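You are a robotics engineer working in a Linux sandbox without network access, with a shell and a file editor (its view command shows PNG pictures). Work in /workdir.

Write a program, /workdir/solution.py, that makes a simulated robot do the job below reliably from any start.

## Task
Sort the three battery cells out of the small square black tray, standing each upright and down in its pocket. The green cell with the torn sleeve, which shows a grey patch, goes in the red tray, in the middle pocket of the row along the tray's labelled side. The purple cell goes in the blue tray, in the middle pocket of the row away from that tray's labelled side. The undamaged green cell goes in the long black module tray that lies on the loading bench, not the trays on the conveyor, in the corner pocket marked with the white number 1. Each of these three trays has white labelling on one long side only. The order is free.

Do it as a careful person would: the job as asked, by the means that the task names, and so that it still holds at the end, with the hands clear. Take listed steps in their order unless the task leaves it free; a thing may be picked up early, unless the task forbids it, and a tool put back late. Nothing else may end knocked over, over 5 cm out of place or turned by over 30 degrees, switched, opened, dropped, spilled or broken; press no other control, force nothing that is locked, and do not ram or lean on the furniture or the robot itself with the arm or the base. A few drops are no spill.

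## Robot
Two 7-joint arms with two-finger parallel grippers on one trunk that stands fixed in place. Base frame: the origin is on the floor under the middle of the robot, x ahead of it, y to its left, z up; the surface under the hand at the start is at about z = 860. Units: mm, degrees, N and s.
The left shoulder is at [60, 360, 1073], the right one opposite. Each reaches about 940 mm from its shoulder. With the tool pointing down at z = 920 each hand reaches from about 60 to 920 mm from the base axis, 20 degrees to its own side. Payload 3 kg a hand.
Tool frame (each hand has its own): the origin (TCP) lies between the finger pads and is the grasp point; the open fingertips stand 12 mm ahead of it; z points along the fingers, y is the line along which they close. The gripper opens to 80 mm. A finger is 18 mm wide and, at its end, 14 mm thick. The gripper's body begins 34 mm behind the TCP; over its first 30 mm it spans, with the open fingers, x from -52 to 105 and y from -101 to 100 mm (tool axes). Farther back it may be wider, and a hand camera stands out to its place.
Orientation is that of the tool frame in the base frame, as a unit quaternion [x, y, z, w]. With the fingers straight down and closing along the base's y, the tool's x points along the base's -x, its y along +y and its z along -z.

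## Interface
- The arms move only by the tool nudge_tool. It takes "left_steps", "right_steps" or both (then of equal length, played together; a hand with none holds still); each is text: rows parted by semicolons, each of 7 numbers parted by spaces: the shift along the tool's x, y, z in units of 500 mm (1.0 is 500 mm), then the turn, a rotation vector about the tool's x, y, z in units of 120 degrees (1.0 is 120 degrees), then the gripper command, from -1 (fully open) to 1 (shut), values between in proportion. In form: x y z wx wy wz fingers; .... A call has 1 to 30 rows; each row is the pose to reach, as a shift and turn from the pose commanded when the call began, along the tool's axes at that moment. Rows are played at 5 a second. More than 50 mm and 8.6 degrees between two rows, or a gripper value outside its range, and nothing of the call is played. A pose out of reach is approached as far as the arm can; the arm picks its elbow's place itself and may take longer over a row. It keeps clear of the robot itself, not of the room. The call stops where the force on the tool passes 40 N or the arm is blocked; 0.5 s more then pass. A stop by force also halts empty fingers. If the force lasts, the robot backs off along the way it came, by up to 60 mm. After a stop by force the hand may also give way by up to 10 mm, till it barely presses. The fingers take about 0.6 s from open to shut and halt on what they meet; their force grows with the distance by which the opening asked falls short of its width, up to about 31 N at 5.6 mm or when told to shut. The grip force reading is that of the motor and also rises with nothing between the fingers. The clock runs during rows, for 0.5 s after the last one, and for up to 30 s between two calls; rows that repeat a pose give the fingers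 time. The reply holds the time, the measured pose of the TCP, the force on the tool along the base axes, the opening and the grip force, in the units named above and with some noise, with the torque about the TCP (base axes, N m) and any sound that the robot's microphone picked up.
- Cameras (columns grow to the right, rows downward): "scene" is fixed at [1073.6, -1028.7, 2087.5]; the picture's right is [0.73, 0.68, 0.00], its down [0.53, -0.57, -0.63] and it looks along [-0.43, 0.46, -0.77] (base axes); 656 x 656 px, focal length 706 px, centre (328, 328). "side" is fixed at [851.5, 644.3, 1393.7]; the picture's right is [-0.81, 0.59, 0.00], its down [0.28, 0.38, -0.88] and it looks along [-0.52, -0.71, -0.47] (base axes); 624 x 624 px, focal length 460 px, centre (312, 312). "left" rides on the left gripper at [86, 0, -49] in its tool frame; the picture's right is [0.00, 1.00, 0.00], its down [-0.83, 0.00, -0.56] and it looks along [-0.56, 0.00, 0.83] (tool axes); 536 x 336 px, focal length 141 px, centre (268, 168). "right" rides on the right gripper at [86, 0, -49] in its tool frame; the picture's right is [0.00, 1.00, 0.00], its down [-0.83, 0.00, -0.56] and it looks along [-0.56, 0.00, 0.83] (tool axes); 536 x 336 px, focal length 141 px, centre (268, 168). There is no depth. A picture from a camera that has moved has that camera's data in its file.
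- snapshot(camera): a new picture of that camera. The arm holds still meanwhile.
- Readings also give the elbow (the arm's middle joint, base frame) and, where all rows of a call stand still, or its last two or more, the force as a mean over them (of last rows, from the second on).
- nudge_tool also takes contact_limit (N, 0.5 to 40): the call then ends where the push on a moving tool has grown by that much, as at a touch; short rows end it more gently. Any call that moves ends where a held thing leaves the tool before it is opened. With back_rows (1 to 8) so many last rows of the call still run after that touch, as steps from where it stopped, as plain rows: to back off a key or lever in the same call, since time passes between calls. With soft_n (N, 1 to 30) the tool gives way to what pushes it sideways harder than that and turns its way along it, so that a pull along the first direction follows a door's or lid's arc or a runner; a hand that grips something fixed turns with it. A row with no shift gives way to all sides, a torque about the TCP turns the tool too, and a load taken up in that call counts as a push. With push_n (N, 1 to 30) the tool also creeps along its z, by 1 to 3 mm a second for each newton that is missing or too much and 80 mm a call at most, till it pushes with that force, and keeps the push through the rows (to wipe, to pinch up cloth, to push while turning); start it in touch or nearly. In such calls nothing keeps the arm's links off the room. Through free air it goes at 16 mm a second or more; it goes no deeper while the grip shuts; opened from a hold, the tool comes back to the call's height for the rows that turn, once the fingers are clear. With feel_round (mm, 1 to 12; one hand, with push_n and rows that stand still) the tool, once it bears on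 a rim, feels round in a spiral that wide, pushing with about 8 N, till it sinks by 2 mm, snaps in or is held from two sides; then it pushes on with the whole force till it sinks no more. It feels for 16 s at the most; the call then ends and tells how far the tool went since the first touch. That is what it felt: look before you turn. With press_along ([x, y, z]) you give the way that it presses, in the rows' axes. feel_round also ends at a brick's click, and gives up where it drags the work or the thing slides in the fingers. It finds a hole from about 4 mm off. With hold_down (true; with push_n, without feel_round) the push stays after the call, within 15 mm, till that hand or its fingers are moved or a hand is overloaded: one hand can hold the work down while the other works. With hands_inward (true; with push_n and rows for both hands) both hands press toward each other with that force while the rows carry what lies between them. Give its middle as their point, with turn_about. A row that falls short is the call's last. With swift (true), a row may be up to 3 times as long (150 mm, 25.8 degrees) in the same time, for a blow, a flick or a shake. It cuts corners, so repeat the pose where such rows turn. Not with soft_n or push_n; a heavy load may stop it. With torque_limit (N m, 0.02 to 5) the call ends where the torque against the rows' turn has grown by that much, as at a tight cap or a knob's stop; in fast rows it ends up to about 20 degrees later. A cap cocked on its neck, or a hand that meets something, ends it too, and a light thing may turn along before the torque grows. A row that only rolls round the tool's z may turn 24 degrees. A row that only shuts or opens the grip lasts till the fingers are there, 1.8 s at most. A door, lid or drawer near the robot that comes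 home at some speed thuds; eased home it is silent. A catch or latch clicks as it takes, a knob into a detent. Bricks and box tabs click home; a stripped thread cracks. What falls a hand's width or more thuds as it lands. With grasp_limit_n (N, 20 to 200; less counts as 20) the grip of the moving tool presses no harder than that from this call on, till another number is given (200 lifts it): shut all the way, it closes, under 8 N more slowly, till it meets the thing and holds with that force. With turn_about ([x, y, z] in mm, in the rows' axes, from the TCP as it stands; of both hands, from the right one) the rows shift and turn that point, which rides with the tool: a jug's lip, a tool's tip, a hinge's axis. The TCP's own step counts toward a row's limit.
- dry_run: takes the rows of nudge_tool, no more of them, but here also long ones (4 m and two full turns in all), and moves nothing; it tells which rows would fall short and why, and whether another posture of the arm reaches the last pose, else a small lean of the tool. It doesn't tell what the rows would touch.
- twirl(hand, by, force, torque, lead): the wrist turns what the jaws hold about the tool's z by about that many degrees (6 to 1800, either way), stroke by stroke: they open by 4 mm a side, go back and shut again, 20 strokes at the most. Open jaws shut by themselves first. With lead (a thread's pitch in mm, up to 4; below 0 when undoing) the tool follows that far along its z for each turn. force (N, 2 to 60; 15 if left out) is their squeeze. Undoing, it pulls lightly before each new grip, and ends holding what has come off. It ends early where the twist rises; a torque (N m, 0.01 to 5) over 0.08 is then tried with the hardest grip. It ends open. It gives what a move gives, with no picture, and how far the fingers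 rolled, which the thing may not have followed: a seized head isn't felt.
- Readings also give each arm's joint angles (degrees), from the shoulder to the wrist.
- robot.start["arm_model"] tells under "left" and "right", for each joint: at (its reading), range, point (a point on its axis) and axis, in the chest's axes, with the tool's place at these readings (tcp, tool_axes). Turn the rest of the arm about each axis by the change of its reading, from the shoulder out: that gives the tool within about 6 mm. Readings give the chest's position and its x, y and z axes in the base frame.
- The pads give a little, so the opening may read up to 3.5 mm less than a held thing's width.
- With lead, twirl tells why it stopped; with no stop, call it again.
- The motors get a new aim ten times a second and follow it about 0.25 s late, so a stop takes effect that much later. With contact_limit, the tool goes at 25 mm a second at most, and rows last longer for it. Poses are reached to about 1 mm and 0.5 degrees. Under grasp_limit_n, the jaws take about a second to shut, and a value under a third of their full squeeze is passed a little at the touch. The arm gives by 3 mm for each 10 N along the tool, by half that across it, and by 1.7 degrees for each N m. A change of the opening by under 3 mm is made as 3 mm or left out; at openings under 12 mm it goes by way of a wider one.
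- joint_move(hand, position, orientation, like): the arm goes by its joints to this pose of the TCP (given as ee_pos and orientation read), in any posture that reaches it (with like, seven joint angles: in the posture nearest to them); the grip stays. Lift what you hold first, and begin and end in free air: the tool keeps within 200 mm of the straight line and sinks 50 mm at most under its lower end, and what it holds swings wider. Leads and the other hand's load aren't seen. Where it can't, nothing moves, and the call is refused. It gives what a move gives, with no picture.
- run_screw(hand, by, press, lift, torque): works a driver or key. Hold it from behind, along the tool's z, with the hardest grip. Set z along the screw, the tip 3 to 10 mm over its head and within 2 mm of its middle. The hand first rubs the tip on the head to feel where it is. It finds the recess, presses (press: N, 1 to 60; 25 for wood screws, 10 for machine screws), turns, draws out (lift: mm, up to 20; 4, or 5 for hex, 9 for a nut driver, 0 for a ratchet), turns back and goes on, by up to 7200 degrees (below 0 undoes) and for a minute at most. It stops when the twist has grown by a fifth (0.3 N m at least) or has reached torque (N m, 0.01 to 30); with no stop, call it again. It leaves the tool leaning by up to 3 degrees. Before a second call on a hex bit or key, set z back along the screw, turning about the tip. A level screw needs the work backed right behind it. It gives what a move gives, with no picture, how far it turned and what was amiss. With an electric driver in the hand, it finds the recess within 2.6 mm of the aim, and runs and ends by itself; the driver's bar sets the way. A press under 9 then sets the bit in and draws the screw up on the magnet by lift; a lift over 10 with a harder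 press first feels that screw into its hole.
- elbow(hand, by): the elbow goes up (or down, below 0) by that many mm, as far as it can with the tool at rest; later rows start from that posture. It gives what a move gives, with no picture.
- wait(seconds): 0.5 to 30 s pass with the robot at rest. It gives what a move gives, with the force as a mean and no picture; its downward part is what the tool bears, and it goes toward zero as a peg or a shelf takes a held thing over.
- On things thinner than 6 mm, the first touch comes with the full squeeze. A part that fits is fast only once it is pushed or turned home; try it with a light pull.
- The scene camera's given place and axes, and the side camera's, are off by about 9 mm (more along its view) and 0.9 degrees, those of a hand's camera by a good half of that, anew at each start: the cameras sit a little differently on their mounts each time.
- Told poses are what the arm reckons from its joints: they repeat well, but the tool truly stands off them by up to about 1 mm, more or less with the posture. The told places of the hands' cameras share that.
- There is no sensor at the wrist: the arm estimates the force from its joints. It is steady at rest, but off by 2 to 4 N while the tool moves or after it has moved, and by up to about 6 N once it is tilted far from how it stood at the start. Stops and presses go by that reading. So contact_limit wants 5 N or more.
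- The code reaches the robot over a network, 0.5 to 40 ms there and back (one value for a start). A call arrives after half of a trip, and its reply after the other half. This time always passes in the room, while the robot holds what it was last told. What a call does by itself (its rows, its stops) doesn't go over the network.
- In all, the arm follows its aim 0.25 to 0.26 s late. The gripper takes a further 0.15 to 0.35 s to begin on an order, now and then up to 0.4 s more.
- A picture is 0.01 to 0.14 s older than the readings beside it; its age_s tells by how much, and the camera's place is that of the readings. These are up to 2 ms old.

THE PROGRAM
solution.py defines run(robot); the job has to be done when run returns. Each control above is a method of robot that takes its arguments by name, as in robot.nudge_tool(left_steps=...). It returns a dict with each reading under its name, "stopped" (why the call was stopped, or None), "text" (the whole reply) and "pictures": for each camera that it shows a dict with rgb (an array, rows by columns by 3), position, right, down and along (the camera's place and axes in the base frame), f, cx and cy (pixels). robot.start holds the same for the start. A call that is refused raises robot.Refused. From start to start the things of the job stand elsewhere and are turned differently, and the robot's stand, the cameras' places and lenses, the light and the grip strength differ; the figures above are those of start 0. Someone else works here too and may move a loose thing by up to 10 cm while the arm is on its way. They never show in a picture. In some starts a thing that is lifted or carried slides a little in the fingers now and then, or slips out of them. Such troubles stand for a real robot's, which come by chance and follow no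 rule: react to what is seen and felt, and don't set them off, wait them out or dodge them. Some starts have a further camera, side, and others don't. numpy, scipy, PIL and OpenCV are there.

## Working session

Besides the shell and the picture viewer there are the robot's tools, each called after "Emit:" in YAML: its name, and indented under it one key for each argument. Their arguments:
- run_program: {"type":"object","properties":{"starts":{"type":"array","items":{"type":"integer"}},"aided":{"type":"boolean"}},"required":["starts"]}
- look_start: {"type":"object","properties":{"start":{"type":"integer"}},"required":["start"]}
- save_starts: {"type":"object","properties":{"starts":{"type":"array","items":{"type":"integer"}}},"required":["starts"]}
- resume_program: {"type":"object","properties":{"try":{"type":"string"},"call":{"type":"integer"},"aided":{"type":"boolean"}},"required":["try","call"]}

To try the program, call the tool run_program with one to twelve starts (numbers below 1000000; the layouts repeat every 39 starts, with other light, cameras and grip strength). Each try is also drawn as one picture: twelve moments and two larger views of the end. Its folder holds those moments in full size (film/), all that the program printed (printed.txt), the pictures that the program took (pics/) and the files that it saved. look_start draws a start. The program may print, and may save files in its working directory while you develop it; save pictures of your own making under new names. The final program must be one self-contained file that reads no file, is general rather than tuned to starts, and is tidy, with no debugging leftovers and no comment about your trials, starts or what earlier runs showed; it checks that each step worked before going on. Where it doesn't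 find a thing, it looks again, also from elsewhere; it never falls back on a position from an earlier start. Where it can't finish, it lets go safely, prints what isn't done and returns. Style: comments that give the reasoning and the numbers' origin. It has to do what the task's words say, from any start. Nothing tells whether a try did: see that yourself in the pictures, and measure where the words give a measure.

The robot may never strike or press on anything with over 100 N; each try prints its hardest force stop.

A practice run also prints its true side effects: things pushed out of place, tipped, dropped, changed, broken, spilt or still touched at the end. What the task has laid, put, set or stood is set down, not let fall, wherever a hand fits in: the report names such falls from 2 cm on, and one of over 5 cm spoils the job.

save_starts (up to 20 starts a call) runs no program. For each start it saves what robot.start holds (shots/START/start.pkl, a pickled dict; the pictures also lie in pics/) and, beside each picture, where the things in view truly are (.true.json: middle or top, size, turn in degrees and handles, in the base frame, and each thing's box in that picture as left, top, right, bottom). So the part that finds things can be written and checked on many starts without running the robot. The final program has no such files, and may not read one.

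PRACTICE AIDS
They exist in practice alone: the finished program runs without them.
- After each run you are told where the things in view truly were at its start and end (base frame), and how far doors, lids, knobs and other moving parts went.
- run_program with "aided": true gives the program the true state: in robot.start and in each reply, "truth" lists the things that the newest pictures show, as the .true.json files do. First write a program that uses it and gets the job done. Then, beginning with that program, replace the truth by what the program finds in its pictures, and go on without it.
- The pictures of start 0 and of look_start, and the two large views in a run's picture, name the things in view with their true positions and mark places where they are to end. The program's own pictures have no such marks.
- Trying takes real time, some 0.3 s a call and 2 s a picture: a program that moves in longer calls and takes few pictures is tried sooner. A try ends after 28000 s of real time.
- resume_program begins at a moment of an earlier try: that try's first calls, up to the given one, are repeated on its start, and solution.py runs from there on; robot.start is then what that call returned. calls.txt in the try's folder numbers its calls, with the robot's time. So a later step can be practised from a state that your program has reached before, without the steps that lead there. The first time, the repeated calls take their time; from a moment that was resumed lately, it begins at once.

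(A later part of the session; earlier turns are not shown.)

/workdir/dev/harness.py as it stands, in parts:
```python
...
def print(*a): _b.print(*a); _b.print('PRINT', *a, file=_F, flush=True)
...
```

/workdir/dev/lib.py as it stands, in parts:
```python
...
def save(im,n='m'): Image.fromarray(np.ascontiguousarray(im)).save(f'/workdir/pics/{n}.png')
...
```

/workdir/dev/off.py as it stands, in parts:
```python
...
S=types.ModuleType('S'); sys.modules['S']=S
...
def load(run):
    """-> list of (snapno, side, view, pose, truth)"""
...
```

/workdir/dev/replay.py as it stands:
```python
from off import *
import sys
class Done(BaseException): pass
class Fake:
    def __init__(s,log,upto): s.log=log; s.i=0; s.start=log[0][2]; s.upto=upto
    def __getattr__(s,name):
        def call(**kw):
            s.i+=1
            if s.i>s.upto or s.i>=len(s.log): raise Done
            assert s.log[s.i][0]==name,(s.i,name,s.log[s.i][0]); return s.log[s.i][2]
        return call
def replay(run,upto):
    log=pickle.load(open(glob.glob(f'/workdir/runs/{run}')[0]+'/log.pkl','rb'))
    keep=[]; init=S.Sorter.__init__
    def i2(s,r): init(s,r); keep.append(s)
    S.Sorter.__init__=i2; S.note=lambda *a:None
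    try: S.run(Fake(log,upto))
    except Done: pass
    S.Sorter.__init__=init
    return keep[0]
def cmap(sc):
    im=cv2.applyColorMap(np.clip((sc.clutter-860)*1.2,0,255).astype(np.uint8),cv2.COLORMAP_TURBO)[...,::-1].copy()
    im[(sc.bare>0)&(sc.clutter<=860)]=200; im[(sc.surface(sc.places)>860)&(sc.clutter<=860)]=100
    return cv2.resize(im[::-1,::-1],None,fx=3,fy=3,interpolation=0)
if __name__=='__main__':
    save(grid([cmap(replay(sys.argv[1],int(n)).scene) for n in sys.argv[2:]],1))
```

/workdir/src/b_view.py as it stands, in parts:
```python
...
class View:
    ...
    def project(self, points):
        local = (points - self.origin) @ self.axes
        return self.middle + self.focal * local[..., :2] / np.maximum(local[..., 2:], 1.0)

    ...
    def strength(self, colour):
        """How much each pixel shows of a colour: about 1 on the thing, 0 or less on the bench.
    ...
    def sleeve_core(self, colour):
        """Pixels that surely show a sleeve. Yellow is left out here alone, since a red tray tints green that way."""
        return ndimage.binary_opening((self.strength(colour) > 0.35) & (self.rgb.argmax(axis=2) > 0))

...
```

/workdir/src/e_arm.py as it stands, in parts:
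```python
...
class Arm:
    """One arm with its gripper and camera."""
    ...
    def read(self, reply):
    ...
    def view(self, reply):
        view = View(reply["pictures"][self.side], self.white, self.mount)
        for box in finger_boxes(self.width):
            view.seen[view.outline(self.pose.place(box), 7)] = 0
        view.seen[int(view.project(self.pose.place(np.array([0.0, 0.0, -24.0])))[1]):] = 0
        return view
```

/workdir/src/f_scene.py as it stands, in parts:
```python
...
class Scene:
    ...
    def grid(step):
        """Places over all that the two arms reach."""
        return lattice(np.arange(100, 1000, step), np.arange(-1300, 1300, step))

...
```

Emit:
run_program:
  starts: [10,14,30,31,32,33,34,36,37,38]
  aided: true

```text
start 10: the program ran to its end; ended at 402 s after 335 calls; force stops 0; side effects: none; picture: runs/018_start10/film.png
truly, at the start (base frame, mm): torn battery cell middle [436.0, 112.0, 898.0], turned -179.0 degrees; reject tray middle front pocket top [527.0, 416.0, 864.0], turned -168.0 degrees; purple battery cell middle [580.0, 111.0, 898.0], turned 178.0 degrees; sample tray middle back pocket top [755.0, 213.0, 864.0], turned -89.0 degrees; green battery cell middle [425.0, -12.0, 898.0], turned 180.0 degrees; module tray front left corner pocket top [623.0, -587.0, 866.0], turned 7.0 degrees; module tray middle [528.0, -362.0, 870.0], turned 7.0 degrees; spare tray middle [502.0, 50.0, 870.0], turned 180.0 degrees; kitchen scale tare button middle [759.0, -295.0, 879.0], slid to -0.0 (shut 0.0, open 2.0); reject tray middle [544.0, 420.0, 873.0], turned -168.0 degrees; sample tray middle [755.0, 195.0, 873.0], turned -89.0 degrees; kitchen scale middle [845.0, -240.0, 869.0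], turned -90.0 degrees
truly, at the end (base frame, mm): torn battery cell middle [528.0, 415.0, 896.0], turned -163.0 degrees; reject tray middle front pocket top [527.0, 416.0, 864.0], turned -168.0 degrees; purple battery cell middle [755.0, 213.0, 896.0], turned -178.0 degrees; sample tray middle back pocket top [755.0, 213.0, 864.0], turned -89.0 degrees; green battery cell middle [624.0, -589.0, 898.0], turned 179.0 degrees; module tray front left corner pocket top [624.0, -590.0, 866.0], turned 7.0 degrees; reject tray middle [544.0, 420.0, 873.0], turned -168.0 degrees; module tray middle [529.0, -365.0, 870.0], turned 7.0 degrees; tester power switch middle [724.0, 551.0, 912.0], turned to 0.0 degrees (shut 0.0, open 90.0); charger start button middle [705.0, -766.0, 904.0], slid to -0.0 (shut 0.0, open 4.0)
truly, parts that move: kitchen scale tare button slides from 0 (shut) to 2 (open) mm: -0 at the start, -0 to -0 on the way, -0 at the end; tester power switch turns from 0 (shut) to 90 (open) degrees: 0 at the start, 0 to 0 on the way, 0 at the end; charger start button slides from 0 (shut) to 4 (open) mm: -0 at the start, -0 to -0 on the way, -0 at the end; tester contact lid turns from 0 (shut) to 100 (open) degrees: 100 at the start, 100 to 100 on the way, 100 at the end; charger mode switch turns from -60 (shut) to 60 (open) degrees: 0 at the start, 0 to 0 on the way, 0 at the end; scan button slides from 0 (shut) to 4 (open) mm: -0 at the start, -0 to -0 on the way, -0 at the end; charger lid turns from 0 (shut) to 100 (open) degrees: 100 at the start, 100 to 100 on the way, 100 at the end
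torn green cell: the cell has slid in the fingers; looking again
torn green cell: the cell has left the fingers; looking again
The torn green cell stands in the red tray.
purple cell: the cell has slid in the fingers; looking again
The purple cell stands in the blue tray.
The undamaged green cell stands in the module tray.

start 14: the program ran to its end; ended at 341 s after 268 calls; force stops 0; side effects: none; picture: runs/018_start14/film.png
truly, at the start (base frame, mm): torn battery cell middle [647.0, -38.0, 898.0], turned -179.0 degrees; reject tray middle front pocket top [522.0, 59.0, 864.0], turned 20.0 degrees; purple battery cell middle [791.0, -39.0, 898.0], turned 178.0 degrees; sample tray middle back pocket top [770.0, 390.0, 864.0], turned -93.0 degrees; green battery cell middle [636.0, -162.0, 898.0], turned 180.0 degrees; module tray front left corner pocket top [539.0, -327.0, 866.0], turned -171.0 degrees; spare tray middle [714.0, -100.0, 870.0], turned 180.0 degrees; reject tray middle [505.0, 53.0, 873.0], turned 20.0 degrees; sample tray middle [769.0, 372.0, 873.0], turned -93.0 degrees; module tray middle [642.0, -548.0, 870.0], turned -171.0 degrees
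truly, at the end (base frame, mm): torn battery cell middle [523.0, 59.0, 896.0], turned -179.0 degrees; reject tray middle front pocket top [522.0, 59.0, 864.0], turned 20.0 degrees; purple battery cell middle [770.0, 390.0, 896.0], turned 169.0 degrees; sample tray middle back pocket top [770.0, 390.0, 864.0], turned -93.0 degrees; green battery cell middle [537.0, -327.0, 898.0], turned 179.0 degrees; module tray front left corner pocket top [538.0, -327.0, 866.0], turned -171.0 degrees; module tray middle [641.0, -548.0, 870.0], turned -171.0 degrees
truly, parts that move: kitchen scale tare button slides from 0 (shut) to 2 (open) mm: -0 at the start, -0 to -0 on the way, -0 at the end; tester contact lid turns from 0 (shut) to 100 (open) degrees: 100 at the start, 100 to 100 on the way, 100 at the end; tester power switch turns from 0 (shut) to 90 (open) degrees: 0 at the start, 0 to 0 on the way, 0 at the end
The torn green cell stands in the red tray.
purple cell: the cell has left the fingers; looking again
The purple cell stands in the blue tray.
The undamaged green cell stands in the module tray.

start 30: the program ran to its end; ended at 261 s after 210 calls; force stops 0; side effects: none; picture: runs/018_start30/film.png
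truly, at the start (base frame, mm): torn battery cell middle [334.0, 71.0, 898.0], turned -179.0 degrees; reject tray middle front pocket top [381.0, 318.0, 864.0], turned -25.0 degrees; purple battery cell middle [478.0, 70.0, 898.0], turned 178.0 degrees; sample tray middle back pocket top [579.0, 292.0, 864.0], turned -15.0 degrees; green battery cell middle [323.0, -53.0, 898.0], turned 180.0 degrees; module tray front left corner pocket top [417.0, -815.0, 866.0], turned -8.0 degrees; sample tray middle [596.0, 288.0, 873.0], turned -15.0 degrees; spare tray middle [400.0, 9.0, 870.0], turned 180.0 degrees; reject tray middle [365.0, 326.0, 873.0], turned -25.0 degrees; tester contact lid middle [767.0, 455.0, 1004.0], turned to 100.0 degrees (shut 0.0, open 100.0); kitchen scale tare button middle [709.0, -295.0, 879.0], slid to -0.0 (shut 0.0, open 2.0); cell tester plug middle [917.0, 300.0, 955.0], turned -90.0 degrees
truly, at the end (base frame, mm): torn battery cell middle [381.0, 318.0, 896.0], turned -180.0 degrees; reject tray middle front pocket top [381.0, 319.0, 864.0], turned -25.0 degrees; purple battery cell middle [578.0, 292.0, 896.0], turned -137.0 degrees; sample tray middle back pocket top [579.0, 292.0, 864.0], turned -15.0 degrees; green battery cell middle [417.0, -814.0, 898.0], turned -180.0 degrees; module tray front left corner pocket top [417.0, -815.0, 866.0], turned -8.0 degrees; module tray middle [385.0, -573.0, 870.0], turned -8.0 degrees; charger start button middle [655.0, -766.0, 904.0], slid to -0.0 (shut 0.0, open 4.0); reject tray middle [364.0, 326.0, 873.0], turned -25.0 degrees; tester contact pin middle [756.0, 455.0, 1026.0], slid to -0.0 (shut 0.0, open 4.0); tester contact lid middle [767.0, 455.0, 1004.0], turned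 to 100.0 degrees (shut 0.0, open 100.0); charger mode switch middle [712.0, -779.0, 912.0], turned to 0.0 degrees (shut -60.0, open 60.0)
truly, parts that move: tester contact lid turns from 0 (shut) to 100 (open) degrees: 100 at the start, 100 to 100 on the way, 100 at the end; kitchen scale tare button slides from 0 (shut) to 2 (open) mm: -0 at the start, -0 to -0 on the way, -0 at the end; tester power switch turns from 0 (shut) to 90 (open) degrees: 0 at the start, 0 to 0 on the way, 0 at the end; charger start button slides from 0 (shut) to 4 (open) mm: -0 at the start, -0 to -0 on the way, -0 at the end; charger mode switch turns from -60 (shut) to 60 (open) degrees: 0 at the start, 0 to 0 on the way, 0 at the end; tester contact pin slides from 0 (shut) to 4 (open) mm: -0 at the start, -0 to -0 on the way, -0 at the end; charger lid turns from 0 (shut) to 100 (open) degrees: 100 at the start, 100 to 100 on the way, 100 at the end; scan button slides from 0 (shut) to 4 (open) mm: -0 at the start, -0 to -0 on the way, -0 at the end
The torn green cell stands in the red tray.
The purple cell stands in the blue tray.
The undamaged green cell stands in the module tray.

start 31: the program ran to its end; ended at 267 s after 219 calls; force stops 0; side effects: none; picture: runs/018_start31/film.png
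truly, at the start (base frame, mm): torn battery cell middle [383.0, 119.0, 898.0], turned -179.0 degrees; reject tray middle front pocket top [368.0, 448.0, 864.0], turned 124.0 degrees; purple battery cell middle [528.0, 119.0, 898.0], turned 178.0 degrees; sample tray middle back pocket top [655.0, 325.0, 864.0], turned 68.0 degrees; green battery cell middle [373.0, -5.0, 898.0], turned 180.0 degrees; module tray front left corner pocket top [380.0, -781.0, 866.0], turned -22.0 degrees; kitchen scale tare button middle [759.0, -245.0, 879.0], slid to -0.0 (shut 0.0, open 2.0); sample tray middle [662.0, 342.0, 873.0], turned 68.0 degrees; spare tray middle [450.0, 57.0, 870.0], turned 180.0 degrees; tester contact lid middle [817.0, 505.0, 1004.0], turned to 100.0 degrees (shut 0.0, open 100.0); kitchen scale middle [845.0, -190.0, 869.0], turned -90.0 degrees; module tray middle [406.0, -538.0, 870.0], turned -22.0 degrees; reject tray middle [378.0, 433.0, 873.0], turned 124.0 degrees
truly, at the end (base frame, mm): torn battery cell middle [369.0, 449.0, 896.0], turned -179.0 degrees; reject tray middle front pocket top [369.0, 449.0, 864.0], turned 123.0 degrees; purple battery cell middle [657.0, 325.0, 896.0], turned 180.0 degrees; sample tray middle back pocket top [656.0, 325.0, 864.0], turned 68.0 degrees; green battery cell middle [380.0, -781.0, 898.0], turned -180.0 degrees; module tray front left corner pocket top [380.0, -781.0, 866.0], turned -22.0 degrees; module tray middle [406.0, -538.0, 870.0], turned -22.0 degrees; reject tray middle [379.0, 434.0, 873.0], turned 123.0 degrees; tester power switch middle [724.0, 601.0, 912.0], turned to 0.0 degrees (shut 0.0, open 90.0); charger start button middle [705.0, -716.0, 904.0], slid to -0.0 (shut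 0.0, open 4.0)
truly, parts that move: kitchen scale tare button slides from 0 (shut) to 2 (open) mm: -0 at the start, -0 to -0 on the way, -0 at the end; tester contact lid turns from 0 (shut) to 100 (open) degrees: 100 at the start, 100 to 100 on the way, 100 at the end; charger start button slides from 0 (shut) to 4 (open) mm: -0 at the start, -0 to -0 on the way, -0 at the end; tester power switch turns from 0 (shut) to 90 (open) degrees: 0 at the start, 0 to 0 on the way, 0 at the end; tester contact pin slides from 0 (shut) to 4 (open) mm: -0 at the start, -0 to -0 on the way, -0 at the end; charger mode switch turns from -60 (shut) to 60 (open) degrees: 0 at the start, 0 to 0 on the way, 0 at the end; charger lid turns from 0 (shut) to 100 (open) degrees: 100 at the start, 100 to 100 on the way, 100 at the end
The torn green cell stands in the red tray.
The purple cell stands in the blue tray.
The undamaged green cell stands in the module tray.

start 32: the program ran to its end; ended at 311 s after 256 calls; force stops 0; side effects: none; picture: runs/018_start32/film.png
truly, at the start (base frame, mm): torn battery cell middle [333.0, 32.0, 898.0], turned -179.0 degrees; reject tray middle front pocket top [461.0, 183.0, 864.0], turned 107.0 degrees; purple battery cell middle [478.0, 32.0, 898.0], turned 178.0 degrees; sample tray middle back pocket top [551.0, 313.0, 864.0], turned 89.0 degrees; green battery cell middle [323.0, -92.0, 898.0], turned 180.0 degrees; module tray front left corner pocket top [551.0, -823.0, 866.0], turned -5.0 degrees; tester contact lid middle [767.0, 405.0, 1004.0], turned to 100.0 degrees (shut 0.0, open 100.0); cell tester plug middle [917.0, 250.0, 955.0], turned -90.0 degrees; sample tray middle [551.0, 331.0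, 873.0], turned 89.0 degrees; reject tray middle [466.0, 166.0, 873.0], turned 107.0 degrees; kitchen scale tare button middle [709.0, -345.0, 879.0], slid to -0.0 (shut 0.0, open 2.0); cell tester cord middle [869.0, 292.0, 875.0]; module tray middle [505.0, -583.0, 870.0], turned -5.0 degrees; tester power switch middle [674.0, 501.0, 912.0], turned to 0.0 degrees (shut 0.0, open 90.0); kitchen scale middle [795.0, -290.0, 869.0], turned -90.0 degrees; scan button middle [782.0, -540.0, 890.0], slid to -0.0 (shut 0.0, open 4.0)
truly, at the end (base frame, mm): torn battery cell middle [462.0, 184.0, 896.0], turned -180.0 degrees; reject tray middle front pocket top [462.0, 185.0, 864.0], turned 106.0 degrees; purple battery cell middle [551.0, 314.0, 896.0], turned 179.0 degrees; sample tray middle back pocket top [551.0, 313.0, 864.0], turned 89.0 degrees; green battery cell middle [551.0, -823.0, 898.0], turned 135.0 degrees; module tray front left corner pocket top [551.0, -823.0, 866.0], turned -5.0 degrees; module tray middle [505.0, -583.0, 870.0], turned -5.0 degrees; tester power switch middle [674.0, 501.0, 912.0], turned to 0.0 degrees (shut 0.0, open 90.0); charger start button middle [655.0, -816.0, 904.0], slid to -0.0 (shut 0.0, open 4.0)
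truly, parts that move: tester contact lid turns from 0 (shut) to 100 (open) degrees: 100 at the start, 100 to 100 on the way, 100 at the end; kitchen scale tare button slides from 0 (shut) to 2 (open) mm: -0 at the start, -0 to -0 on the way, -0 at the end; tester power switch turns from 0 (shut) to 90 (open) degrees: 0 at the start, 0 to 0 on the way, 0 at the end; scan button slides from 0 (shut) to 4 (open) mm: -0 at the start, -0 to -0 on the way, -0 at the end; charger start button slides from 0 (shut) to 4 (open) mm: -0 at the start, -0 to -0 on the way, -0 at the end; tester contact pin slides from 0 (shut) to 4 (open) mm: -0 at the start, -0 to -0 on the way, -0 at the end; charger mode switch turns from -60 (shut) to 60 (open) degrees: 0 at the start, 0 to 0 on the way, 0 at the end; charger lid turns from 0 (shut) to 100 (open) degrees: 100 at the start, 100 to 100 on the way, 100 at the end
The torn green cell stands in the red tray.
The purple cell stands in the blue tray.
The undamaged green cell stands in the module tray.

start 33: the program ran to its end; ended at 272 s after 217 calls; force stops 0; side effects: none; picture: runs/018_start33/film.png
truly, at the start (base frame, mm): torn battery cell middle [334.0, 125.0, 898.0], turned -179.0 degrees; reject tray middle front pocket top [490.0, 293.0, 864.0], turned 127.0 degrees; purple battery cell middle [478.0, 124.0, 898.0], turned 178.0 degrees; sample tray middle back pocket top [432.0, 469.0, 864.0], turned -16.0 degrees; green battery cell middle [323.0, 1.0, 898.0], turned 180.0 degrees; module tray front left corner pocket top [547.0, -715.0, 866.0], turned 26.0 degrees; reject tray middle [501.0, 279.0, 873.0], turned 127.0 degrees; sample tray middle [449.0, 464.0, 873.0], turned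 -16.0 degrees; spare tray middle [400.0, 63.0, 870.0], turned 180.0 degrees; tester contact lid middle [767.0, 405.0, 1004.0], turned to 100.0 degrees (shut 0.0, open 100.0); kitchen scale tare button middle [709.0, -345.0, 879.0], slid to -0.0 (shut 0.0, open 2.0); tester power switch middle [674.0, 501.0, 912.0], turned to 0.0 degrees (shut 0.0, open 90.0); kitchen scale middle [795.0, -290.0, 869.0], turned -90.0 degrees; scan button middle [782.0, -447.0, 890.0], slid to -0.0 (shut 0.0, open 4.0); code reader middle [787.0, -447.0, 876.0], turned 180.0 degrees
truly, at the end (base frame, mm): torn battery cell middle [492.0, 294.0, 896.0], turned -179.0 degrees; reject tray middle front pocket top [491.0, 294.0, 864.0], turned 127.0 degrees; purple battery cell middle [431.0, 469.0, 896.0], turned 178.0 degrees; sample tray middle back pocket top [432.0, 469.0, 864.0], turned -16.0 degrees; green battery cell middle [547.0, -715.0, 898.0], turned 120.0 degrees; module tray front left corner pocket top [547.0, -715.0, 866.0], turned 26.0 degrees; module tray middle [385.0, -532.0, 870.0], turned 26.0 degrees; sample tray middle [449.0, 464.0, 873.0], turned -16.0 degrees; tester power switch middle [674.0, 501.0, 912.0], turned to 0.0 degrees (shut 0.0, open 90.0); charger start button middle [655.0, -816.0, 904.0], slid to -0.0 (shut 0.0, open 4.0)
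truly, parts that move: tester contact lid turns from 0 (shut) to 100 (open) degrees: 100 at the start, 100 to 100 on the way, 100 at the end; kitchen scale tare button slides from 0 (shut) to 2 (open) mm: -0 at the start, -0 to -0 on the way, -0 at the end; tester power switch turns from 0 (shut) to 90 (open) degrees: 0 at the start, 0 to 0 on the way, 0 at the end; scan button slides from 0 (shut) to 4 (open) mm: -0 at the start, -0 to -0 on the way, -0 at the end; charger start button slides from 0 (shut) to 4 (open) mm: -0 at the start, -0 to -0 on the way, -0 at the end; charger mode switch turns from -60 (shut) to 60 (open) degrees: 0 at the start, 0 to 0 on the way, 0 at the end; charger lid turns from 0 (shut) to 100 (open) degrees: 100 at the start, 100 to 100 on the way, 100 at the end
The torn green cell stands in the red tray.
The purple cell stands in the blue tray.
The undamaged green cell stands in the module tray.

start 34: the program ran to its end; ended at 458 s after 364 calls; force stops 0; side effects: none; picture: runs/018_start34/film.png
truly, at the start (base frame, mm): torn battery cell middle [334.0, 253.0, 898.0], turned -179.0 degrees; reject tray middle front pocket top [380.0, 519.0, 864.0], turned -14.0 degrees; purple battery cell middle [478.0, 252.0, 898.0], turned 178.0 degrees; sample tray middle back pocket top [534.0, 560.0, 864.0], turned -35.0 degrees; green battery cell middle [323.0, 129.0, 898.0], turned 180.0 degrees; module tray front left corner pocket top [372.0, -51.0, 866.0], turned 180.0 degrees; reject tray middle [362.0, 523.0, 873.0], turned -14.0 degrees; sample tray middle [548.0, 550.0, 873.0], turned -35.0 degrees; spare tray middle [400.0, 191.0, 870.0], turned 180.0 degrees; tester power switch middle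 [674.0, 601.0, 912.0], turned to 0.0 degrees (shut 0.0, open 90.0); tester contact lid middle [767.0, 505.0, 1004.0], turned to 100.0 degrees (shut 0.0, open 100.0)
truly, at the end (base frame, mm): torn battery cell middle [380.0, 518.0, 896.0], turned -179.0 degrees; reject tray middle front pocket top [380.0, 518.0, 864.0], turned -14.0 degrees; purple battery cell middle [531.0, 560.0, 896.0], turned 176.0 degrees; sample tray middle back pocket top [532.0, 561.0, 864.0], turned -34.0 degrees; green battery cell middle [371.0, -51.0, 898.0], turned 124.0 degrees; module tray front left corner pocket top [372.0, -51.0, 866.0], turned 180.0 degrees; reject tray middle [362.0, 523.0, 873.0], turned -14.0 degrees; sample tray middle [547.0, 550.0, 873.0], turned -34.0 degrees; tester power switch middle [674.0, 601.0, 912.0], turned to 0.0 degrees (shut 0.0, open 90.0); charger start button middle [655.0, -716.0, 904.0], slid to -0.0 (shut 0.0, open 4.0); tester contact lid middle [767.0, 505.0, 1004.0], turned to 100.0 degrees (shut 0.0, open 100.0); charger mode switch middle [712.0, -729.0, 912.0], turned to 0.0 degrees (shut -60.0, open 60.0)
truly, parts that move: tester power switch turns from 0 (shut) to 90 (open) degrees: 0 at the start, 0 to 0 on the way, 0 at the end; tester contact lid turns from 0 (shut) to 100 (open) degrees: 100 at the start, 100 to 100 on the way, 100 at the end; charger start button slides from 0 (shut) to 4 (open) mm: -0 at the start, -0 to -0 on the way, -0 at the end; charger mode switch turns from -60 (shut) to 60 (open) degrees: 0 at the start, 0 to 0 on the way, 0 at the end; kitchen scale tare button slides from 0 (shut) to 2 (open) mm: -0 at the start, -0 to -0 on the way, -0 at the end; scan button slides from 0 (shut) to 4 (open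) mm: -0 at the start, -0 to -0 on the way, -0 at the end
The torn green cell stands in the red tray.
The purple cell stands in the blue tray.
undamaged green cell: the cell has slid in the fingers; looking again
undamaged green cell: the cell has left the fingers; looking again
undamaged green cell: the cell has left the fingers; looking again
The undamaged green cell stands in the module tray.

start 36: the program ran to its end; ended at 256 s after 210 calls; force stops 0; side effects: none; picture: runs/018_start36/film.png
truly, at the start (base frame, mm): torn battery cell middle [434.0, 226.0, 898.0], turned -179.0 degrees; reject tray middle front pocket top [485.0, 432.0, 864.0], turned 8.0 degrees; purple battery cell middle [578.0, 225.0, 898.0], turned 178.0 degrees; sample tray middle back pocket top [753.0, 362.0, 864.0], turned -164.0 degrees; green battery cell middle [423.0, 102.0, 898.0], turned 180.0 degrees; module tray front left corner pocket top [653.0, -693.0, 866.0], turned -4.0 degrees; reject tray middle [467.0, 430.0, 873.0], turned 8.0 degrees; spare tray middle [500.0, 164.0, 870.0], turned 180.0 degrees; sample tray middle [736.0, 357.0, 873.0], turned -164.0 degrees; tester contact lid middle [867.0, 505.0, 1004.0], turned to 100.0 degrees (shut 0.0, open 100.0); kitchen scale tare button middle [809.0, -245.0, 879.0], slid to -0.0 (shut 0.0, open 2.0); tester power switch middle [774.0, 601.0, 912.0], turned to 0.0 degrees (shut 0.0, open 90.0)
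truly, at the end (base frame, mm): torn battery cell middle [486.0, 432.0, 896.0], turned -179.0 degrees; reject tray middle front pocket top [485.0, 432.0, 864.0], turned 8.0 degrees; purple battery cell middle [753.0, 361.0, 896.0], turned -107.0 degrees; sample tray middle back pocket top [753.0, 361.0, 864.0], turned -164.0 degrees; green battery cell middle [654.0, -693.0, 898.0], turned 134.0 degrees; module tray front left corner pocket top [653.0, -693.0, 866.0], turned -4.0 degrees; reject tray middle [467.0, 430.0, 873.0], turned 8.0 degrees; module tray middle [602.0, -454.0, 870.0], turned -4.0 degrees
truly, parts that move: tester contact lid turns from 0 (shut) to 100 (open) degrees: 100 at the start, 100 to 100 on the way, 100 at the end; kitchen scale tare button slides from 0 (shut) to 2 (open) mm: -0 at the start, -0 to -0 on the way, -0 at the end; tester power switch turns from 0 (shut) to 90 (open) degrees: 0 at the start, 0 to 0 on the way, 0 at the end; tester contact pin slides from 0 (shut) to 4 (open) mm: -0 at the start, -0 to -0 on the way, -0 at the end; scan button slides from 0 (shut) to 4 (open) mm: -0 at the start, -0 to -0 on the way, -0 at the end; charger start button slides from 0 (shut) to 4 (open) mm: -0 at the start, -0 to -0 on the way, -0 at the end; charger mode switch turns from -60 (shut) to 60 (open) degrees: 0 at the start, 0 to 0 on the way, 0 at the end; charger lid turns from 0 (shut) to 100 (open) degrees: 100 at the start, 100 to 100 on the way, 100 at the end
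The torn green cell stands in the red tray.
The purple cell stands in the blue tray.
The undamaged green cell stands in the module tray.

start 37: the program ran to its end; ended at 302 s after 256 calls; force stops 0; side effects: none; picture: runs/018_start37/film.png
truly, at the start (base frame, mm): torn battery cell middle [368.0, 62.0, 898.0], turned -179.0 degrees; reject tray middle front pocket top [437.0, 220.0, 864.0], turned 21.0 degrees; purple battery cell middle [512.0, 61.0, 898.0], turned 178.0 degrees; sample tray middle back pocket top [608.0, 389.0, 864.0], turned -118.0 degrees; green battery cell middle [357.0, -62.0, 898.0], turned 180.0 degrees; module tray front left corner pocket top [543.0, -650.0, 866.0], turned 5.0 degrees; reject tray middle [420.0, 214.0, 873.0], turned 21.0 degrees; kitchen scale tare button middle [809.0, -345.0, 879.0], slid to -0.0 (shut 0.0, open 2.0); sample tray middle [599.0, 373.0, 873.0], turned -118.0 degrees; module tray middle [455.0, -422.0, 870.0], turned 5.0 degrees; kitchen scale middle [895.0, -290.0, 869.0], turned -90.0 degrees; spare tray middle [434.0, 0.0, 870.0], turned 180.0 degrees; scan button middle [816.0, -510.0, 890.0], slid to -0.0 (shut 0.0, open 4.0); code reader middle [821.0, -510.0, 876.0], turned 180.0 degrees
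truly, at the end (base frame, mm): torn battery cell middle [438.0, 221.0, 896.0], turned -179.0 degrees; reject tray middle front pocket top [437.0, 221.0, 864.0], turned 21.0 degrees; purple battery cell middle [607.0, 389.0, 896.0], turned -168.0 degrees; sample tray middle back pocket top [608.0, 389.0, 864.0], turned -118.0 degrees; green battery cell middle [543.0, -650.0, 898.0], turned -180.0 degrees; module tray front left corner pocket top [543.0, -650.0, 866.0], turned 5.0 degrees; module tray middle [455.0, -422.0, 870.0], turned 5.0 degrees; sample tray middle [599.0, 373.0, 873.0], turned -118.0 degrees
truly, parts that move: kitchen scale tare button slides from 0 (shut) to 2 (open) mm: -0 at the start, -0 to -0 on the way, -0 at the end; scan button slides from 0 (shut) to 4 (open) mm: -0 at the start, -0 to -0 on the way, -0 at the end; tester contact lid turns from 0 (shut) to 100 (open) degrees: 100 at the start, 100 to 100 on the way, 100 at the end; tester power switch turns from 0 (shut) to 90 (open) degrees: 0 at the start, 0 to 0 on the way, 0 at the end; charger start button slides from 0 (shut) to 4 (open) mm: -0 at the start, -0 to -0 on the way, -0 at the end; charger mode switch turns from -60 (shut) to 60 (open) degrees: 0 at the start, 0 to 0 on the way, 0 at the end; charger lid turns from 0 (shut) to 100 (open) degrees: 100 at the start, 100 to 100 on the way, 100 at the end
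The torn green cell stands in the red tray.
The purple cell stands in the blue tray.
The undamaged green cell stands in the module tray.

start 38: the program ran to its end; ended at 250 s after 208 calls; force stops 0; side effects: none; picture: runs/018_start38/film.png
truly, at the start (base frame, mm): torn battery cell middle [345.0, 162.0, 898.0], turned -179.0 degrees; reject tray middle front pocket top [336.0, 528.0, 864.0], turned 23.0 degrees; purple battery cell middle [490.0, 162.0, 898.0], turned 178.0 degrees; sample tray middle back pocket top [569.0, 531.0, 864.0], turned 177.0 degrees; green battery cell middle [335.0, 38.0, 898.0], turned 180.0 degrees; module tray front left corner pocket top [351.0, -220.0, 866.0], turned -170.0 degrees; reject tray middle [319.0, 521.0, 873.0], turned 23.0 degrees; spare tray middle [412.0, 100.0, 870.0], turned 180.0 degrees; sample tray middle [551.0, 532.0, 873.0], turned 177.0 degrees
truly, at the end (base frame, mm): torn battery cell middle [337.0, 528.0, 896.0], turned -179.0 degrees; reject tray middle front pocket top [336.0, 528.0, 864.0], turned 23.0 degrees; purple battery cell middle [569.0, 532.0, 896.0], turned 178.0 degrees; sample tray middle back pocket top [569.0, 531.0, 864.0], turned 177.0 degrees; green battery cell middle [351.0, -220.0, 898.0], turned 180.0 degrees; module tray front left corner pocket top [351.0, -220.0, 866.0], turned -170.0 degrees; reject tray middle [320.0, 521.0, 873.0], turned 23.0 degrees; sample tray middle [551.0, 532.0, 873.0], turned 177.0 degrees; module tray middle [457.0, -440.0, 870.0], turned -170.0 degrees
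truly, parts that move: tester contact pin slides from 0 (shut) to 4 (open) mm: -0 at the start, -0 to -0 on the way, -0 at the end; tester power switch turns from 0 (shut) to 90 (open) degrees: 0 at the start, 0 to 0 on the way, 0 at the end; tester contact lid turns from 0 (shut) to 100 (open) degrees: 100 at the start, 100 to 100 on the way, 100 at the end; kitchen scale tare button slides from 0 (shut) to 2 (open) mm: -0 at the start, -0 to -0 on the way, -0 at the end; charger start button slides from 0 (shut) to 4 (open) mm: -0 at the start, -0 to -0 on the way, -0 at the end; charger mode switch turns from -60 (shut) to 60 (open) degrees: 0 at the start, 0 to 0 on the way, 0 at the end; charger lid turns from 0 (shut) to 100 (open) degrees: 100 at the start, 100 to 100 on the way, 100 at the end; scan button slides from 0 (shut) to 4 (open) mm: -0 at the start, -0 to -0 on the way, -0 at the end
The torn green cell stands in the red tray.
The purple cell stands in the blue tray.
The undamaged green cell stands in the module tray.
```

```bash
cd /workdir; for d in runs/01[678]_*; do echo "${d##*start}: find $(grep '  find' $d/dbg.txt | awk '{printf "%s ",$NF}') lab $(grep '  label' $d/dbg.txt | awk '{printf "%s/%s ",$(NF-1),$NF}') bare $(grep '  bare' $d/dbg.txt | sed 's/.*bare \(\[[^]]*\]\).*/\1/' | tr -d '\n') bad $(grep 'fit_tray' $d/dbg.txt | awk '$4>2 || /few/' | wc -l) dry $(grep -c ' dry ' $d/dbg.txt) cpu $(grep cpu $d/dbg.txt | awk '{printf "%d",$2}')"; done; python3 - <<'E'
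import pickle,glob,numpy as np
for d in sorted(glob.glob('/workdir/runs/01[678]_*')):
    L=open(d+'/dbg.txt').read().splitlines()
    for l in L:
        if ' F [' in l and 'contact_limit' not in l and 'push_n' not in l:
            f=np.array(eval(l.split(' F ')[1].split(' w ')[0]))
            if np.linalg.norm(f)>7: print(d[-11:],l[:110])
E
```

```text
0: find 0.75 0.86 0.7 0.79  lab 0.0/1.0 0.51/0.52 13/0  bare [0 8] bad 0 dry 0 cpu 16
13: find 0.86 0.65 0.69 0.68  lab 0.38/0.59 0.41/0.51 10/0  bare [0 8] bad 2 dry 0 cpu 14
16: find 0.82 0.83 0.72 0.72  lab 0.0/1.0 0.56/0.47 0/3  bare [ 0 11] bad 0 dry 0 cpu 14
21: find 0.83 0.69 0.72 0.79  lab 0.0/1.0 0.57/0.46 0/3  bare [0 6] bad 0 dry 0 cpu 13
25: find 0.83 0.7 0.74 0.74  lab 0.46/0.63 0.52/0.48 0/4  bare [0 8] bad 0 dry 0 cpu 27
8: find 0.84 0.73 0.65 0.62  lab 0.0/0.98 0.49/0.46 0/5  bare [0 8] bad 0 dry 0 cpu 14
1: find 0.84 0.73 0.72 0.75  lab 0.0/1.0 0.0/1.0 8/0  bare [0 8] bad 2 dry 0 cpu 13
15: find 0.85 0.7 0.73 0.6  lab 0.0/1.0 0.56/0.45 0/6  bare [ 0 11] bad 0 dry 0 cpu 13
18: find 0.87 0.82 0.73 0.78  lab 0.42/0.68 0.0/1.0 8/0  bare [0 8] bad 0 dry 0 cpu 13
20: find 0.84 0.77 0.75 0.85  lab 0.0/1.0 0.0/1.0 0/5  bare [ 0 11] bad 3 dry 0 cpu 15
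22: find 0.78 0.73 0.74 0.74  lab 0.0/1.0 0.63/0.43 0/6  bare [ 0 11] bad 0 dry 0 cpu 13
23: find 0.77 0.75 0.77 0.87  lab 0.0/1.0 0.0/1.0 9/0  bare [0 7] bad 0 dry 0 cpu 19
24: find 0.76 0.79 0.74 0.73  lab 0.0/1.0 0.55/0.54 0/5  bare [0 8] bad 2 dry 0 cpu 18
27: find 0.89 0.81 0.69 0.72  lab 0.0/1.0 0.0/1.0 10/0  bare [ 0 11] bad 0 dry 0 cpu 29
28: find 0.71 0.74 0.77 0.77  lab 0.49/0.6 0.0/1.0 13/0  bare [0 8] bad 0 dry 0 cpu 14
29: find 0.87 0.7 0.74 0.74  lab 0.0/1.0 0.0/1.0 0/3  bare [ 0 11] bad 2 dry 0 cpu 21
3: find 0.85 0.68 0.8 0.86  lab 0.55/0.62 0.64/0.45 8/0  bare [ 0 12] bad 4 dry 0 cpu 17
4: find 0.75 0.82 0.76 0.79  lab 0.5/0.6 0.58/0.46 0/5  bare [0 9] bad 2 dry 0 cpu 15
10: find 0.72 0.74 0.83 0.74  lab 0.45/0.73 0.0/1.0 8/0  bare [0 9] bad 2 dry 0 cpu 26
14: find 0.77 0.75 0.57 0.69  lab 0.0/1.0 0.53/0.45 0/5  bare [0 8] bad 1 dry 0 cpu 19
30: find 0.83 0.69 0.69 0.79  lab 0.0/1.0 0.0/1.0 8/0  bare [0 9] bad 0 dry 0 cpu 17
31: find 0.83 0.69 0.79 0.85  lab 0.5/0.71 0.0/1.0 9/0  bare [0 6] bad 0 dry 0 cpu 18
32: find 0.85 0.7 0.67 0.75  lab 0.48/0.62 0.54/0.5 8/0  bare [0 8] bad 2 dry 0 cpu 20
33: find 0.82 0.85 0.76 0.81  lab 0.58/0.47 0.0/1.0 8/0  bare [0 9] bad 0 dry 0 cpu 17
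34: find 0.83 0.78 0.71 0.83  lab 0.0/1.0 0.0/1.0 0/5  bare [ 0 10] bad 0 dry 0 cpu 26
36: find 0.73 0.79 0.77 0.75  lab 0.0/1.0 0.56/0.5 7/0  bare [0 9] bad 0 dry 0 cpu 16
37: find 0.84 0.72 0.79 0.81  lab 0.0/1.0 0.62/0.46 9/0  bare [0 8] bad 0 dry 0 cpu 19
38: find 0.82 0.75 0.72 0.78  lab 0.0/1.0 0.61/0.42 0/2  bare [0 8] bad 0 dry 0 cpu 16
```

```bash
cd /workdir; for n in 018_start32 018_start37 018_start31 016_start0; do echo == $n; grep "TRUE .* cell\|PRINT\|option [gp]\|cell fit\|mount" runs/$n/dbg.txt | grep -v "9[0-9][0-9].0\] \|89[69].0\] " | cut -c1-110 | uniq | tail -n +4; done
```

```text
== 018_start32
    mount left [ 3.52 -0.18 -6.17  0.1  -0.04 -0.05]
    mount right [-0.81  7.63 -4.72  0.44 -0.19  0.03]
    option grasp the cell 0.4 left [333.35  32.99 910.  ] 0 0
    TRUE torn battery cell [334.0, 32.0, 898.0] -180.0 0
PRINT The torn green cell stands in the red tray.
    option grasp the cell 0.2 left [478.71  32.53 910.  ] 0 0
    TRUE purple battery cell [551.0, 314.0, 897.0] 179.0 1
PRINT The purple cell stands in the blue tray.
    option grasp the cell 16.4 right [322.63 -91.2  910.  ] 0 0
    TRUE green battery cell [551.0, -823.0, 898.0] 135.0 0
PRINT The undamaged green cell stands in the module tray.
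== 018_start37
    mount left [-1.46  0.05  2.44 -0.16 -0.34 -0.15]
    mount right [ 1.96  2.76 -4.86  0.19 -0.1   0.06]
    option grasp the cell 0.6 left [367.69  63.15 910.  ] 0 0
    TRUE purple battery cell [512.0, 62.0, 898.0] 178.0 0
    TRUE torn battery cell [438.0, 221.0, 897.0] -179.0 0
PRINT The torn green cell stands in the red tray.
    option grasp the cell 0.6 left [513.67  62.73 910.  ] 0 0
    TRUE green battery cell [357.0, -61.0, 898.0] 180.0 0
    TRUE purple battery cell [607.0, 390.0, 897.0] -167.0 1
    TRUE purple battery cell [607.0, 389.0, 897.0] -167.0 1
PRINT The purple cell stands in the blue tray.
    option grasp the cell 0.1 right [357.24 -59.9  910.  ] 0 0
    TRUE green battery cell [543.0, -650.0, 898.0] -180.0 0
PRINT The undamaged green cell stands in the module tray.
== 018_start31
    mount left [-1.83  4.61  7.6   0.27 -0.36 -0.14]
    mount right [ 6.29  4.11  0.34  0.29 -0.07  0.02]
    option grasp the cell 0.7 left [383.88 120.35 910.  ] 0 0
    TRUE green battery cell [372.0, -4.0, 898.0] 180.0 0
    TRUE torn battery cell [369.0, 449.0, 897.0] -179.0 0
PRINT The torn green cell stands in the red tray.
    option grasp the cell 0.6 left [529.76 120.15 910.  ] 0 0
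    TRUE green battery cell [373.0, -4.0, 898.0] 180.0 0
    TRUE purple battery cell [656.0, 326.0, 897.0] 179.0 3
PRINT The purple cell stands in the blue tray.
    option grasp the cell 0.4 right [373.78  -3.36 910.  ] 0 0
    TRUE green battery cell [380.0, -781.0, 898.0] -180.0 0
    cell fit [ 373.81 -779.78  896.6 ] [ 0.39 -0.24  0.89] 2.49 -16.4
PRINT The undamaged green cell stands in the module tray.
== 016_start0
    mount left [5.03 3.58 7.17 0.3  0.15 0.06]
    mount right [-1.91  2.8   4.82  0.7   0.09  0.29]
    option grasp the cell 0.3 left [382.98 -22.95 910.  ] 0 0
PRINT The torn green cell stands in the red tray.
    option grasp the cell 0.3 left [528.23 -23.32 910.  ] 0 0
    TRUE purple battery cell [552.0, 256.0, 897.0] 178.0 1
PRINT The purple cell stands in the blue tray.
    option grasp the cell 29.7 right [ 372.85 -147.92  910.  ] -30 -20
    TRUE green battery cell [629.0, -875.0, 898.0] 149.0 0
PRINT The undamaged green cell stands in the module tray.
```

```bash
cd /workdir; for n in 018_start32 018_start37 016_start0; do echo == $n; grep -v TRUE runs/$n/dbg.txt | cut -c1-120 | sed -n 11,22p; done; grep -A12 "TRUE green battery cell \[380.0, -781.0, 898.0\]" runs/018_start31/dbg.txt | head -0; grep "in pocket" runs/01[678]*/dbg.txt | sed 's/.*), //; s/[,)]//g' | sort -n | awk '$1>1.0 && $1<6 {printf "%s/%s ",$1,$2}'; grep -B12 -A3 "cell fit" runs/018_start31/dbg.txt | cut -c1-120
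```

```text
== 018_start32
9 L 10 t 14.2 [540.4, 129.4, 1046.2] F [0.8, 0.2, 0.9] w 80.1 0.0  
11 SNAP 3 left
    option look 14.2 left [540.09 129.32 965.  ] -80 0
13 L 11 t 18.2 [540.3, 130.1, 966.0] F [1.0, 0.7, 1.1] w 80.1 0.1  
15 SNAP 4 left
    option look 6.2 left [540.09 129.32 965.  ] 0 0
17 L 11 t 22.9 [540.1, 128.9, 964.1] F [0.4, 0.6, 0.0] w 80.1 0.2  
19 SNAP 5 left
    option look 14.2 left [540.09 129.32 965.  ] 80 0
21 L 11 t 26.9 [539.4, 128.7, 964.4] F [0.6, -0.5, 0.4] w 80.1 0.1  
23 SNAP 6 left
    fit_tray red tray 0.16 [6, 6, 5, 6] [-1.69  4.9   0.18  3.55 -0.16 -6.26  0.1  -0.05 -0.06]
== 018_start37
9 L 8 t 13.5 [494.2, 190.6, 1045.3] F [-0.1, -1.1, 2.5] w 79.9 0.0  
11 SNAP 3 left
    option look 14.2 left [494.55 190.98 965.  ] 80 0
13 L 11 t 17.3 [493.8, 191.7, 965.3] F [0.1, -0.2, 1.1] w 79.9 0.0  
15 SNAP 4 left
    option look 6.2 left [494.55 190.98 965.  ] 0 0
17 L 11 t 21.2 [494.8, 190.6, 965.3] F [0.8, -0.2, 0.3] w 79.9 0.1  
19 SNAP 5 left
    option look 14.2 left [494.55 190.98 965.  ] -80 0
21 L 12 t 25.2 [494.9, 190.6, 964.9] F [0.5, 0.2, 0.6] w 79.9 0.1  
23 SNAP 6 left
    fit_tray red tray 0.23 [6, 6, 5, 6] [-1.67 -3.29 -0.01 -1.48  0.05  2.49 -0.16 -0.34 -0.15]
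== 016_start0
9 L 7 t 11.7 [409.5, 218.1, 1045.5] F [0.1, -0.7, 1.8] w 80.0 0.1  
11 SNAP 3 left
    option look 14.2 left [410.14 217.94 965.  ] 80 0
13 L 11 t 15.5 [410.3, 218.2, 965.3] F [-1.0, -1.1, 0.8] w 80.0 0.1  
15 SNAP 4 left
    option look 6.2 left [410.14 217.94 965.  ] 0 0
17 L 11 t 19.4 [410.5, 217.4, 965.3] F [0.3, -2.0, 1.5] w 80.0 0.1  
19 SNAP 5 left
    option look 14.2 left [410.14 217.94 965.  ] -80 0
21 L 12 t 23.4 [409.6, 217.8, 965.1] F [0.0, -1.8, 2.0] w 80.0 0.1  
23 SNAP 6 left
    fit_tray red tray 0.19 [6, 6, 5, 6] [ 7.37  5.44 -0.31  5.01  3.48  7.24  0.27  0.16  0.06]
1.04/0.0 1.05/1.0 1.08/0.0 1.1/-2.0 1.11/1.0 1.13/0.0 1.14/1.0 1.17/2.0 1.2/2.0 1.21/1.0 1.29/1.0 1.3/1.0 1.36/1.0 1.41/2.0 1.46/3.0 5.88/0.0     TRUE green battery cell [380.0, -781.0, 898.0] -180.0 0
201 R 3 t 247.5 [379.9, -781.2, 954.8] F [-1.4, -1.1, 0.1] w 43.8 0.1  
202 R 2 t 249.0 [380.1, -780.9, 955.1] F [-1.0, -0.6, -0.7] w 79.8 0.0  
    option look 20.8 right [ 428.46 -844.26 1005.  ] 45 0
204 R 10 t 251.5 [428.0, -844.8, 1004.9] F [0.3, 0.6, 0.6] w 79.8 0.1  
206 SNAP 45 right
    option look 20.8 right [ 428.46 -844.26 1005.  ] -45 0
208 R 13 t 255.7 [428.4, -844.3, 1005.1] F [-0.1, -1.0, -0.4] w 79.8 0.1  
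210 SNAP 46 right
    fit_tray module tray 0.6 [40, 19] [-0.83  3.08 -0.17]
    fit_tray module tray 0.6 [41, 19] [ 0.02 -0.02 -0.01]
    in pocket (array([ 380.22, -779.85,  898.5 ]), 5.88, 0.0)
    cell fit [ 373.81 -779.78  896.6 ] [ 0.39 -0.24  0.89] 2.49 -16.4
    option look 20.8 right [ 424.62 -845.15 1005.  ] -45 0
212 R 1 t 258.5 [425.1, -844.9, 1005.0] F [-0.1, 0.3, 0.2] w 79.8 0.1  
214 SNAP 47 right
```

```bash
cd /workdir; for n in 018_start32 018_start37 016_start0; do echo == $n; grep "SNAP\|fit_tray\|mount\|option look" runs/$n/dbg.txt | awk '/SNAP/{printf "%s ",$1} /mount/{printf "M "}'; echo; done; sed -n '/mount left/,/mount right/p' runs/018_start32/dbg.txt | grep -v TRUE | cut -c1-100 | head -12; cd dev; python3 - <<'E'
from replay import *
log=pickle.load(open('/workdir/runs/018_start31/log.pkl','rb'))
arm=S.Arm(Fake(log,0),'right'); out=[]
for i in (206,210):
    arm.read(log[i-1][2]); v=arm.view(log[i][2]); im=log[i][2]['pictures']['right']['rgb'].copy()
    u=v.project(np.array([380,-781,910.])).astype(int); sl=np.s_[max(u[1]-45,0):u[1]+45,u[0]-45:u[0]+45]
    m=np.zeros_like(im); m[...,1]=np.clip(v.strength('green'),0,1)*255; m[v.sleeve_core('green'),0]=200
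    out+=[cv2.resize(x[sl],None,fx=3,fy=3,interpolation=0) for x in (im,m)]
save(grid(out,4))
E
```

```text
== 018_start32
3 6 11 15 19 23 M 28 32 36 40 M 44 48 53 57 61 65 69 73 80 84 89 96 100 104 108 112 116 120 124 128 132 135 138 143 147 151 155 159 163 167 171 178 183 187 194 198 203 207 211 215 219 223 227 234 240 244 251 255 
== 018_start37
3 6 11 15 19 23 M 28 32 36 40 M 45 49 53 57 61 65 69 73 80 84 89 96 100 104 108 112 116 120 124 128 132 135 138 143 147 151 155 159 163 167 171 178 183 187 194 198 203 207 211 215 219 223 227 234 240 244 251 255 
== 016_start0
3 6 11 15 19 23 M 28 32 36 40 M 44 48 53 57 61 65 69 73 80 85 90 97 101 105 109 113 117 121 125 129 133 136 139 144 148 152 156 160 164 168 172 179 184 188 195 199 204 208 212 216 220 224 228 235 242 247 254 258 
    mount left [ 3.52 -0.18 -6.17  0.1  -0.04 -0.05]
    fit_tray red tray 0.21 [6, 6, 5, 6] [ 0.86 -0.09  0.17]
    fit_tray red tray 0.2 [6, 6, 5, 6] [-0.   -0.    0.01]
    option look 26.2 right [ 453.28   23.85 1045.  ] 0 0
24 L 16 t 32.3 [386.8, 619.8, 1181.0] F [-0.3, -0.7, 0.9] w 80.1 0.1  
26 R 18 t 37.2 [455.3, 22.1, 1041.9] F [-2.2, 1.3, 0.4] w 80.1 0.1  
28 SNAP 7 right
    option look 14.2 right [453.28  23.85 965.  ] 80 0
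30 R 12 t 42.2 [453.7, 25.0, 965.3] F [-0.5, 1.6, 0.4] w 80.1 0.0  
32 SNAP 8 right
    option look 6.2 right [453.28  23.85 965.  ] 0 0
34 R 11 t 46.1 [452.7, 24.0, 964.3] F [-1.8, 0.9, 0.5] w 80.1 0.2  
```

View /workdir/pics/m.png

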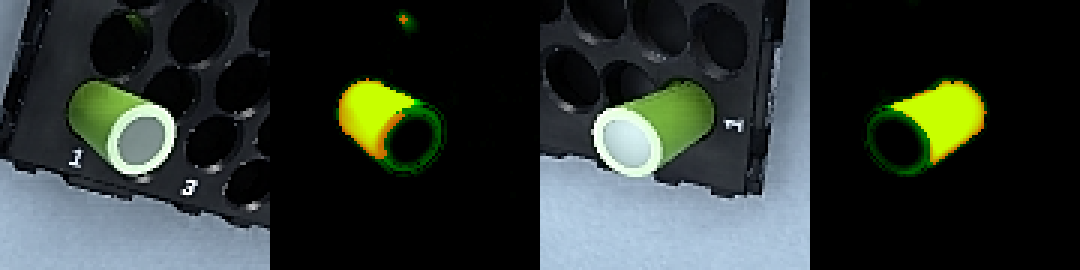

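```bash
cd /workdir/dev; python3 - <<'E'
from replay import *
out=[]
for run,idx,P in (('018_start32',(100,104),(462,184)),('018_start37',(100,104),(438,221)),('016_start0',(101,105),(350,239))):
  log=pickle.load(open(f'/workdir/runs/{run}/log.pkl','rb'))
  arm=S.Arm(Fake(log,0),'left')
  for i in idx:
    arm.read(log[i-1][2]); v=arm.view(log[i][2]); im=log[i][2]['pictures']['left']['rgb'].copy()
    u=v.project(np.array([*P,910.])).astype(int); sl=np.s_[max(u[1]-35,0):u[1]+35,u[0]-45:u[0]+45]
    m=np.zeros_like(im); m[...,1]=np.clip(v.strength('green'),0,1)*255; m[v.sleeve_core('green'),0]=200
    out+=[cv2.resize(x[sl],None,fx=3,fy=3,interpolation=0) for x in (im,m)]
save(grid(out,4))
E
sed -n '/^100 SNAP/,/^151 SNAP/p' ../runs/018_start32/dbg.txt | grep "in pocket\|cell fit"
```

```text
    in pocket (array([461.94, 185.1 , 896.5 ]), 0.51, -1.0)
```

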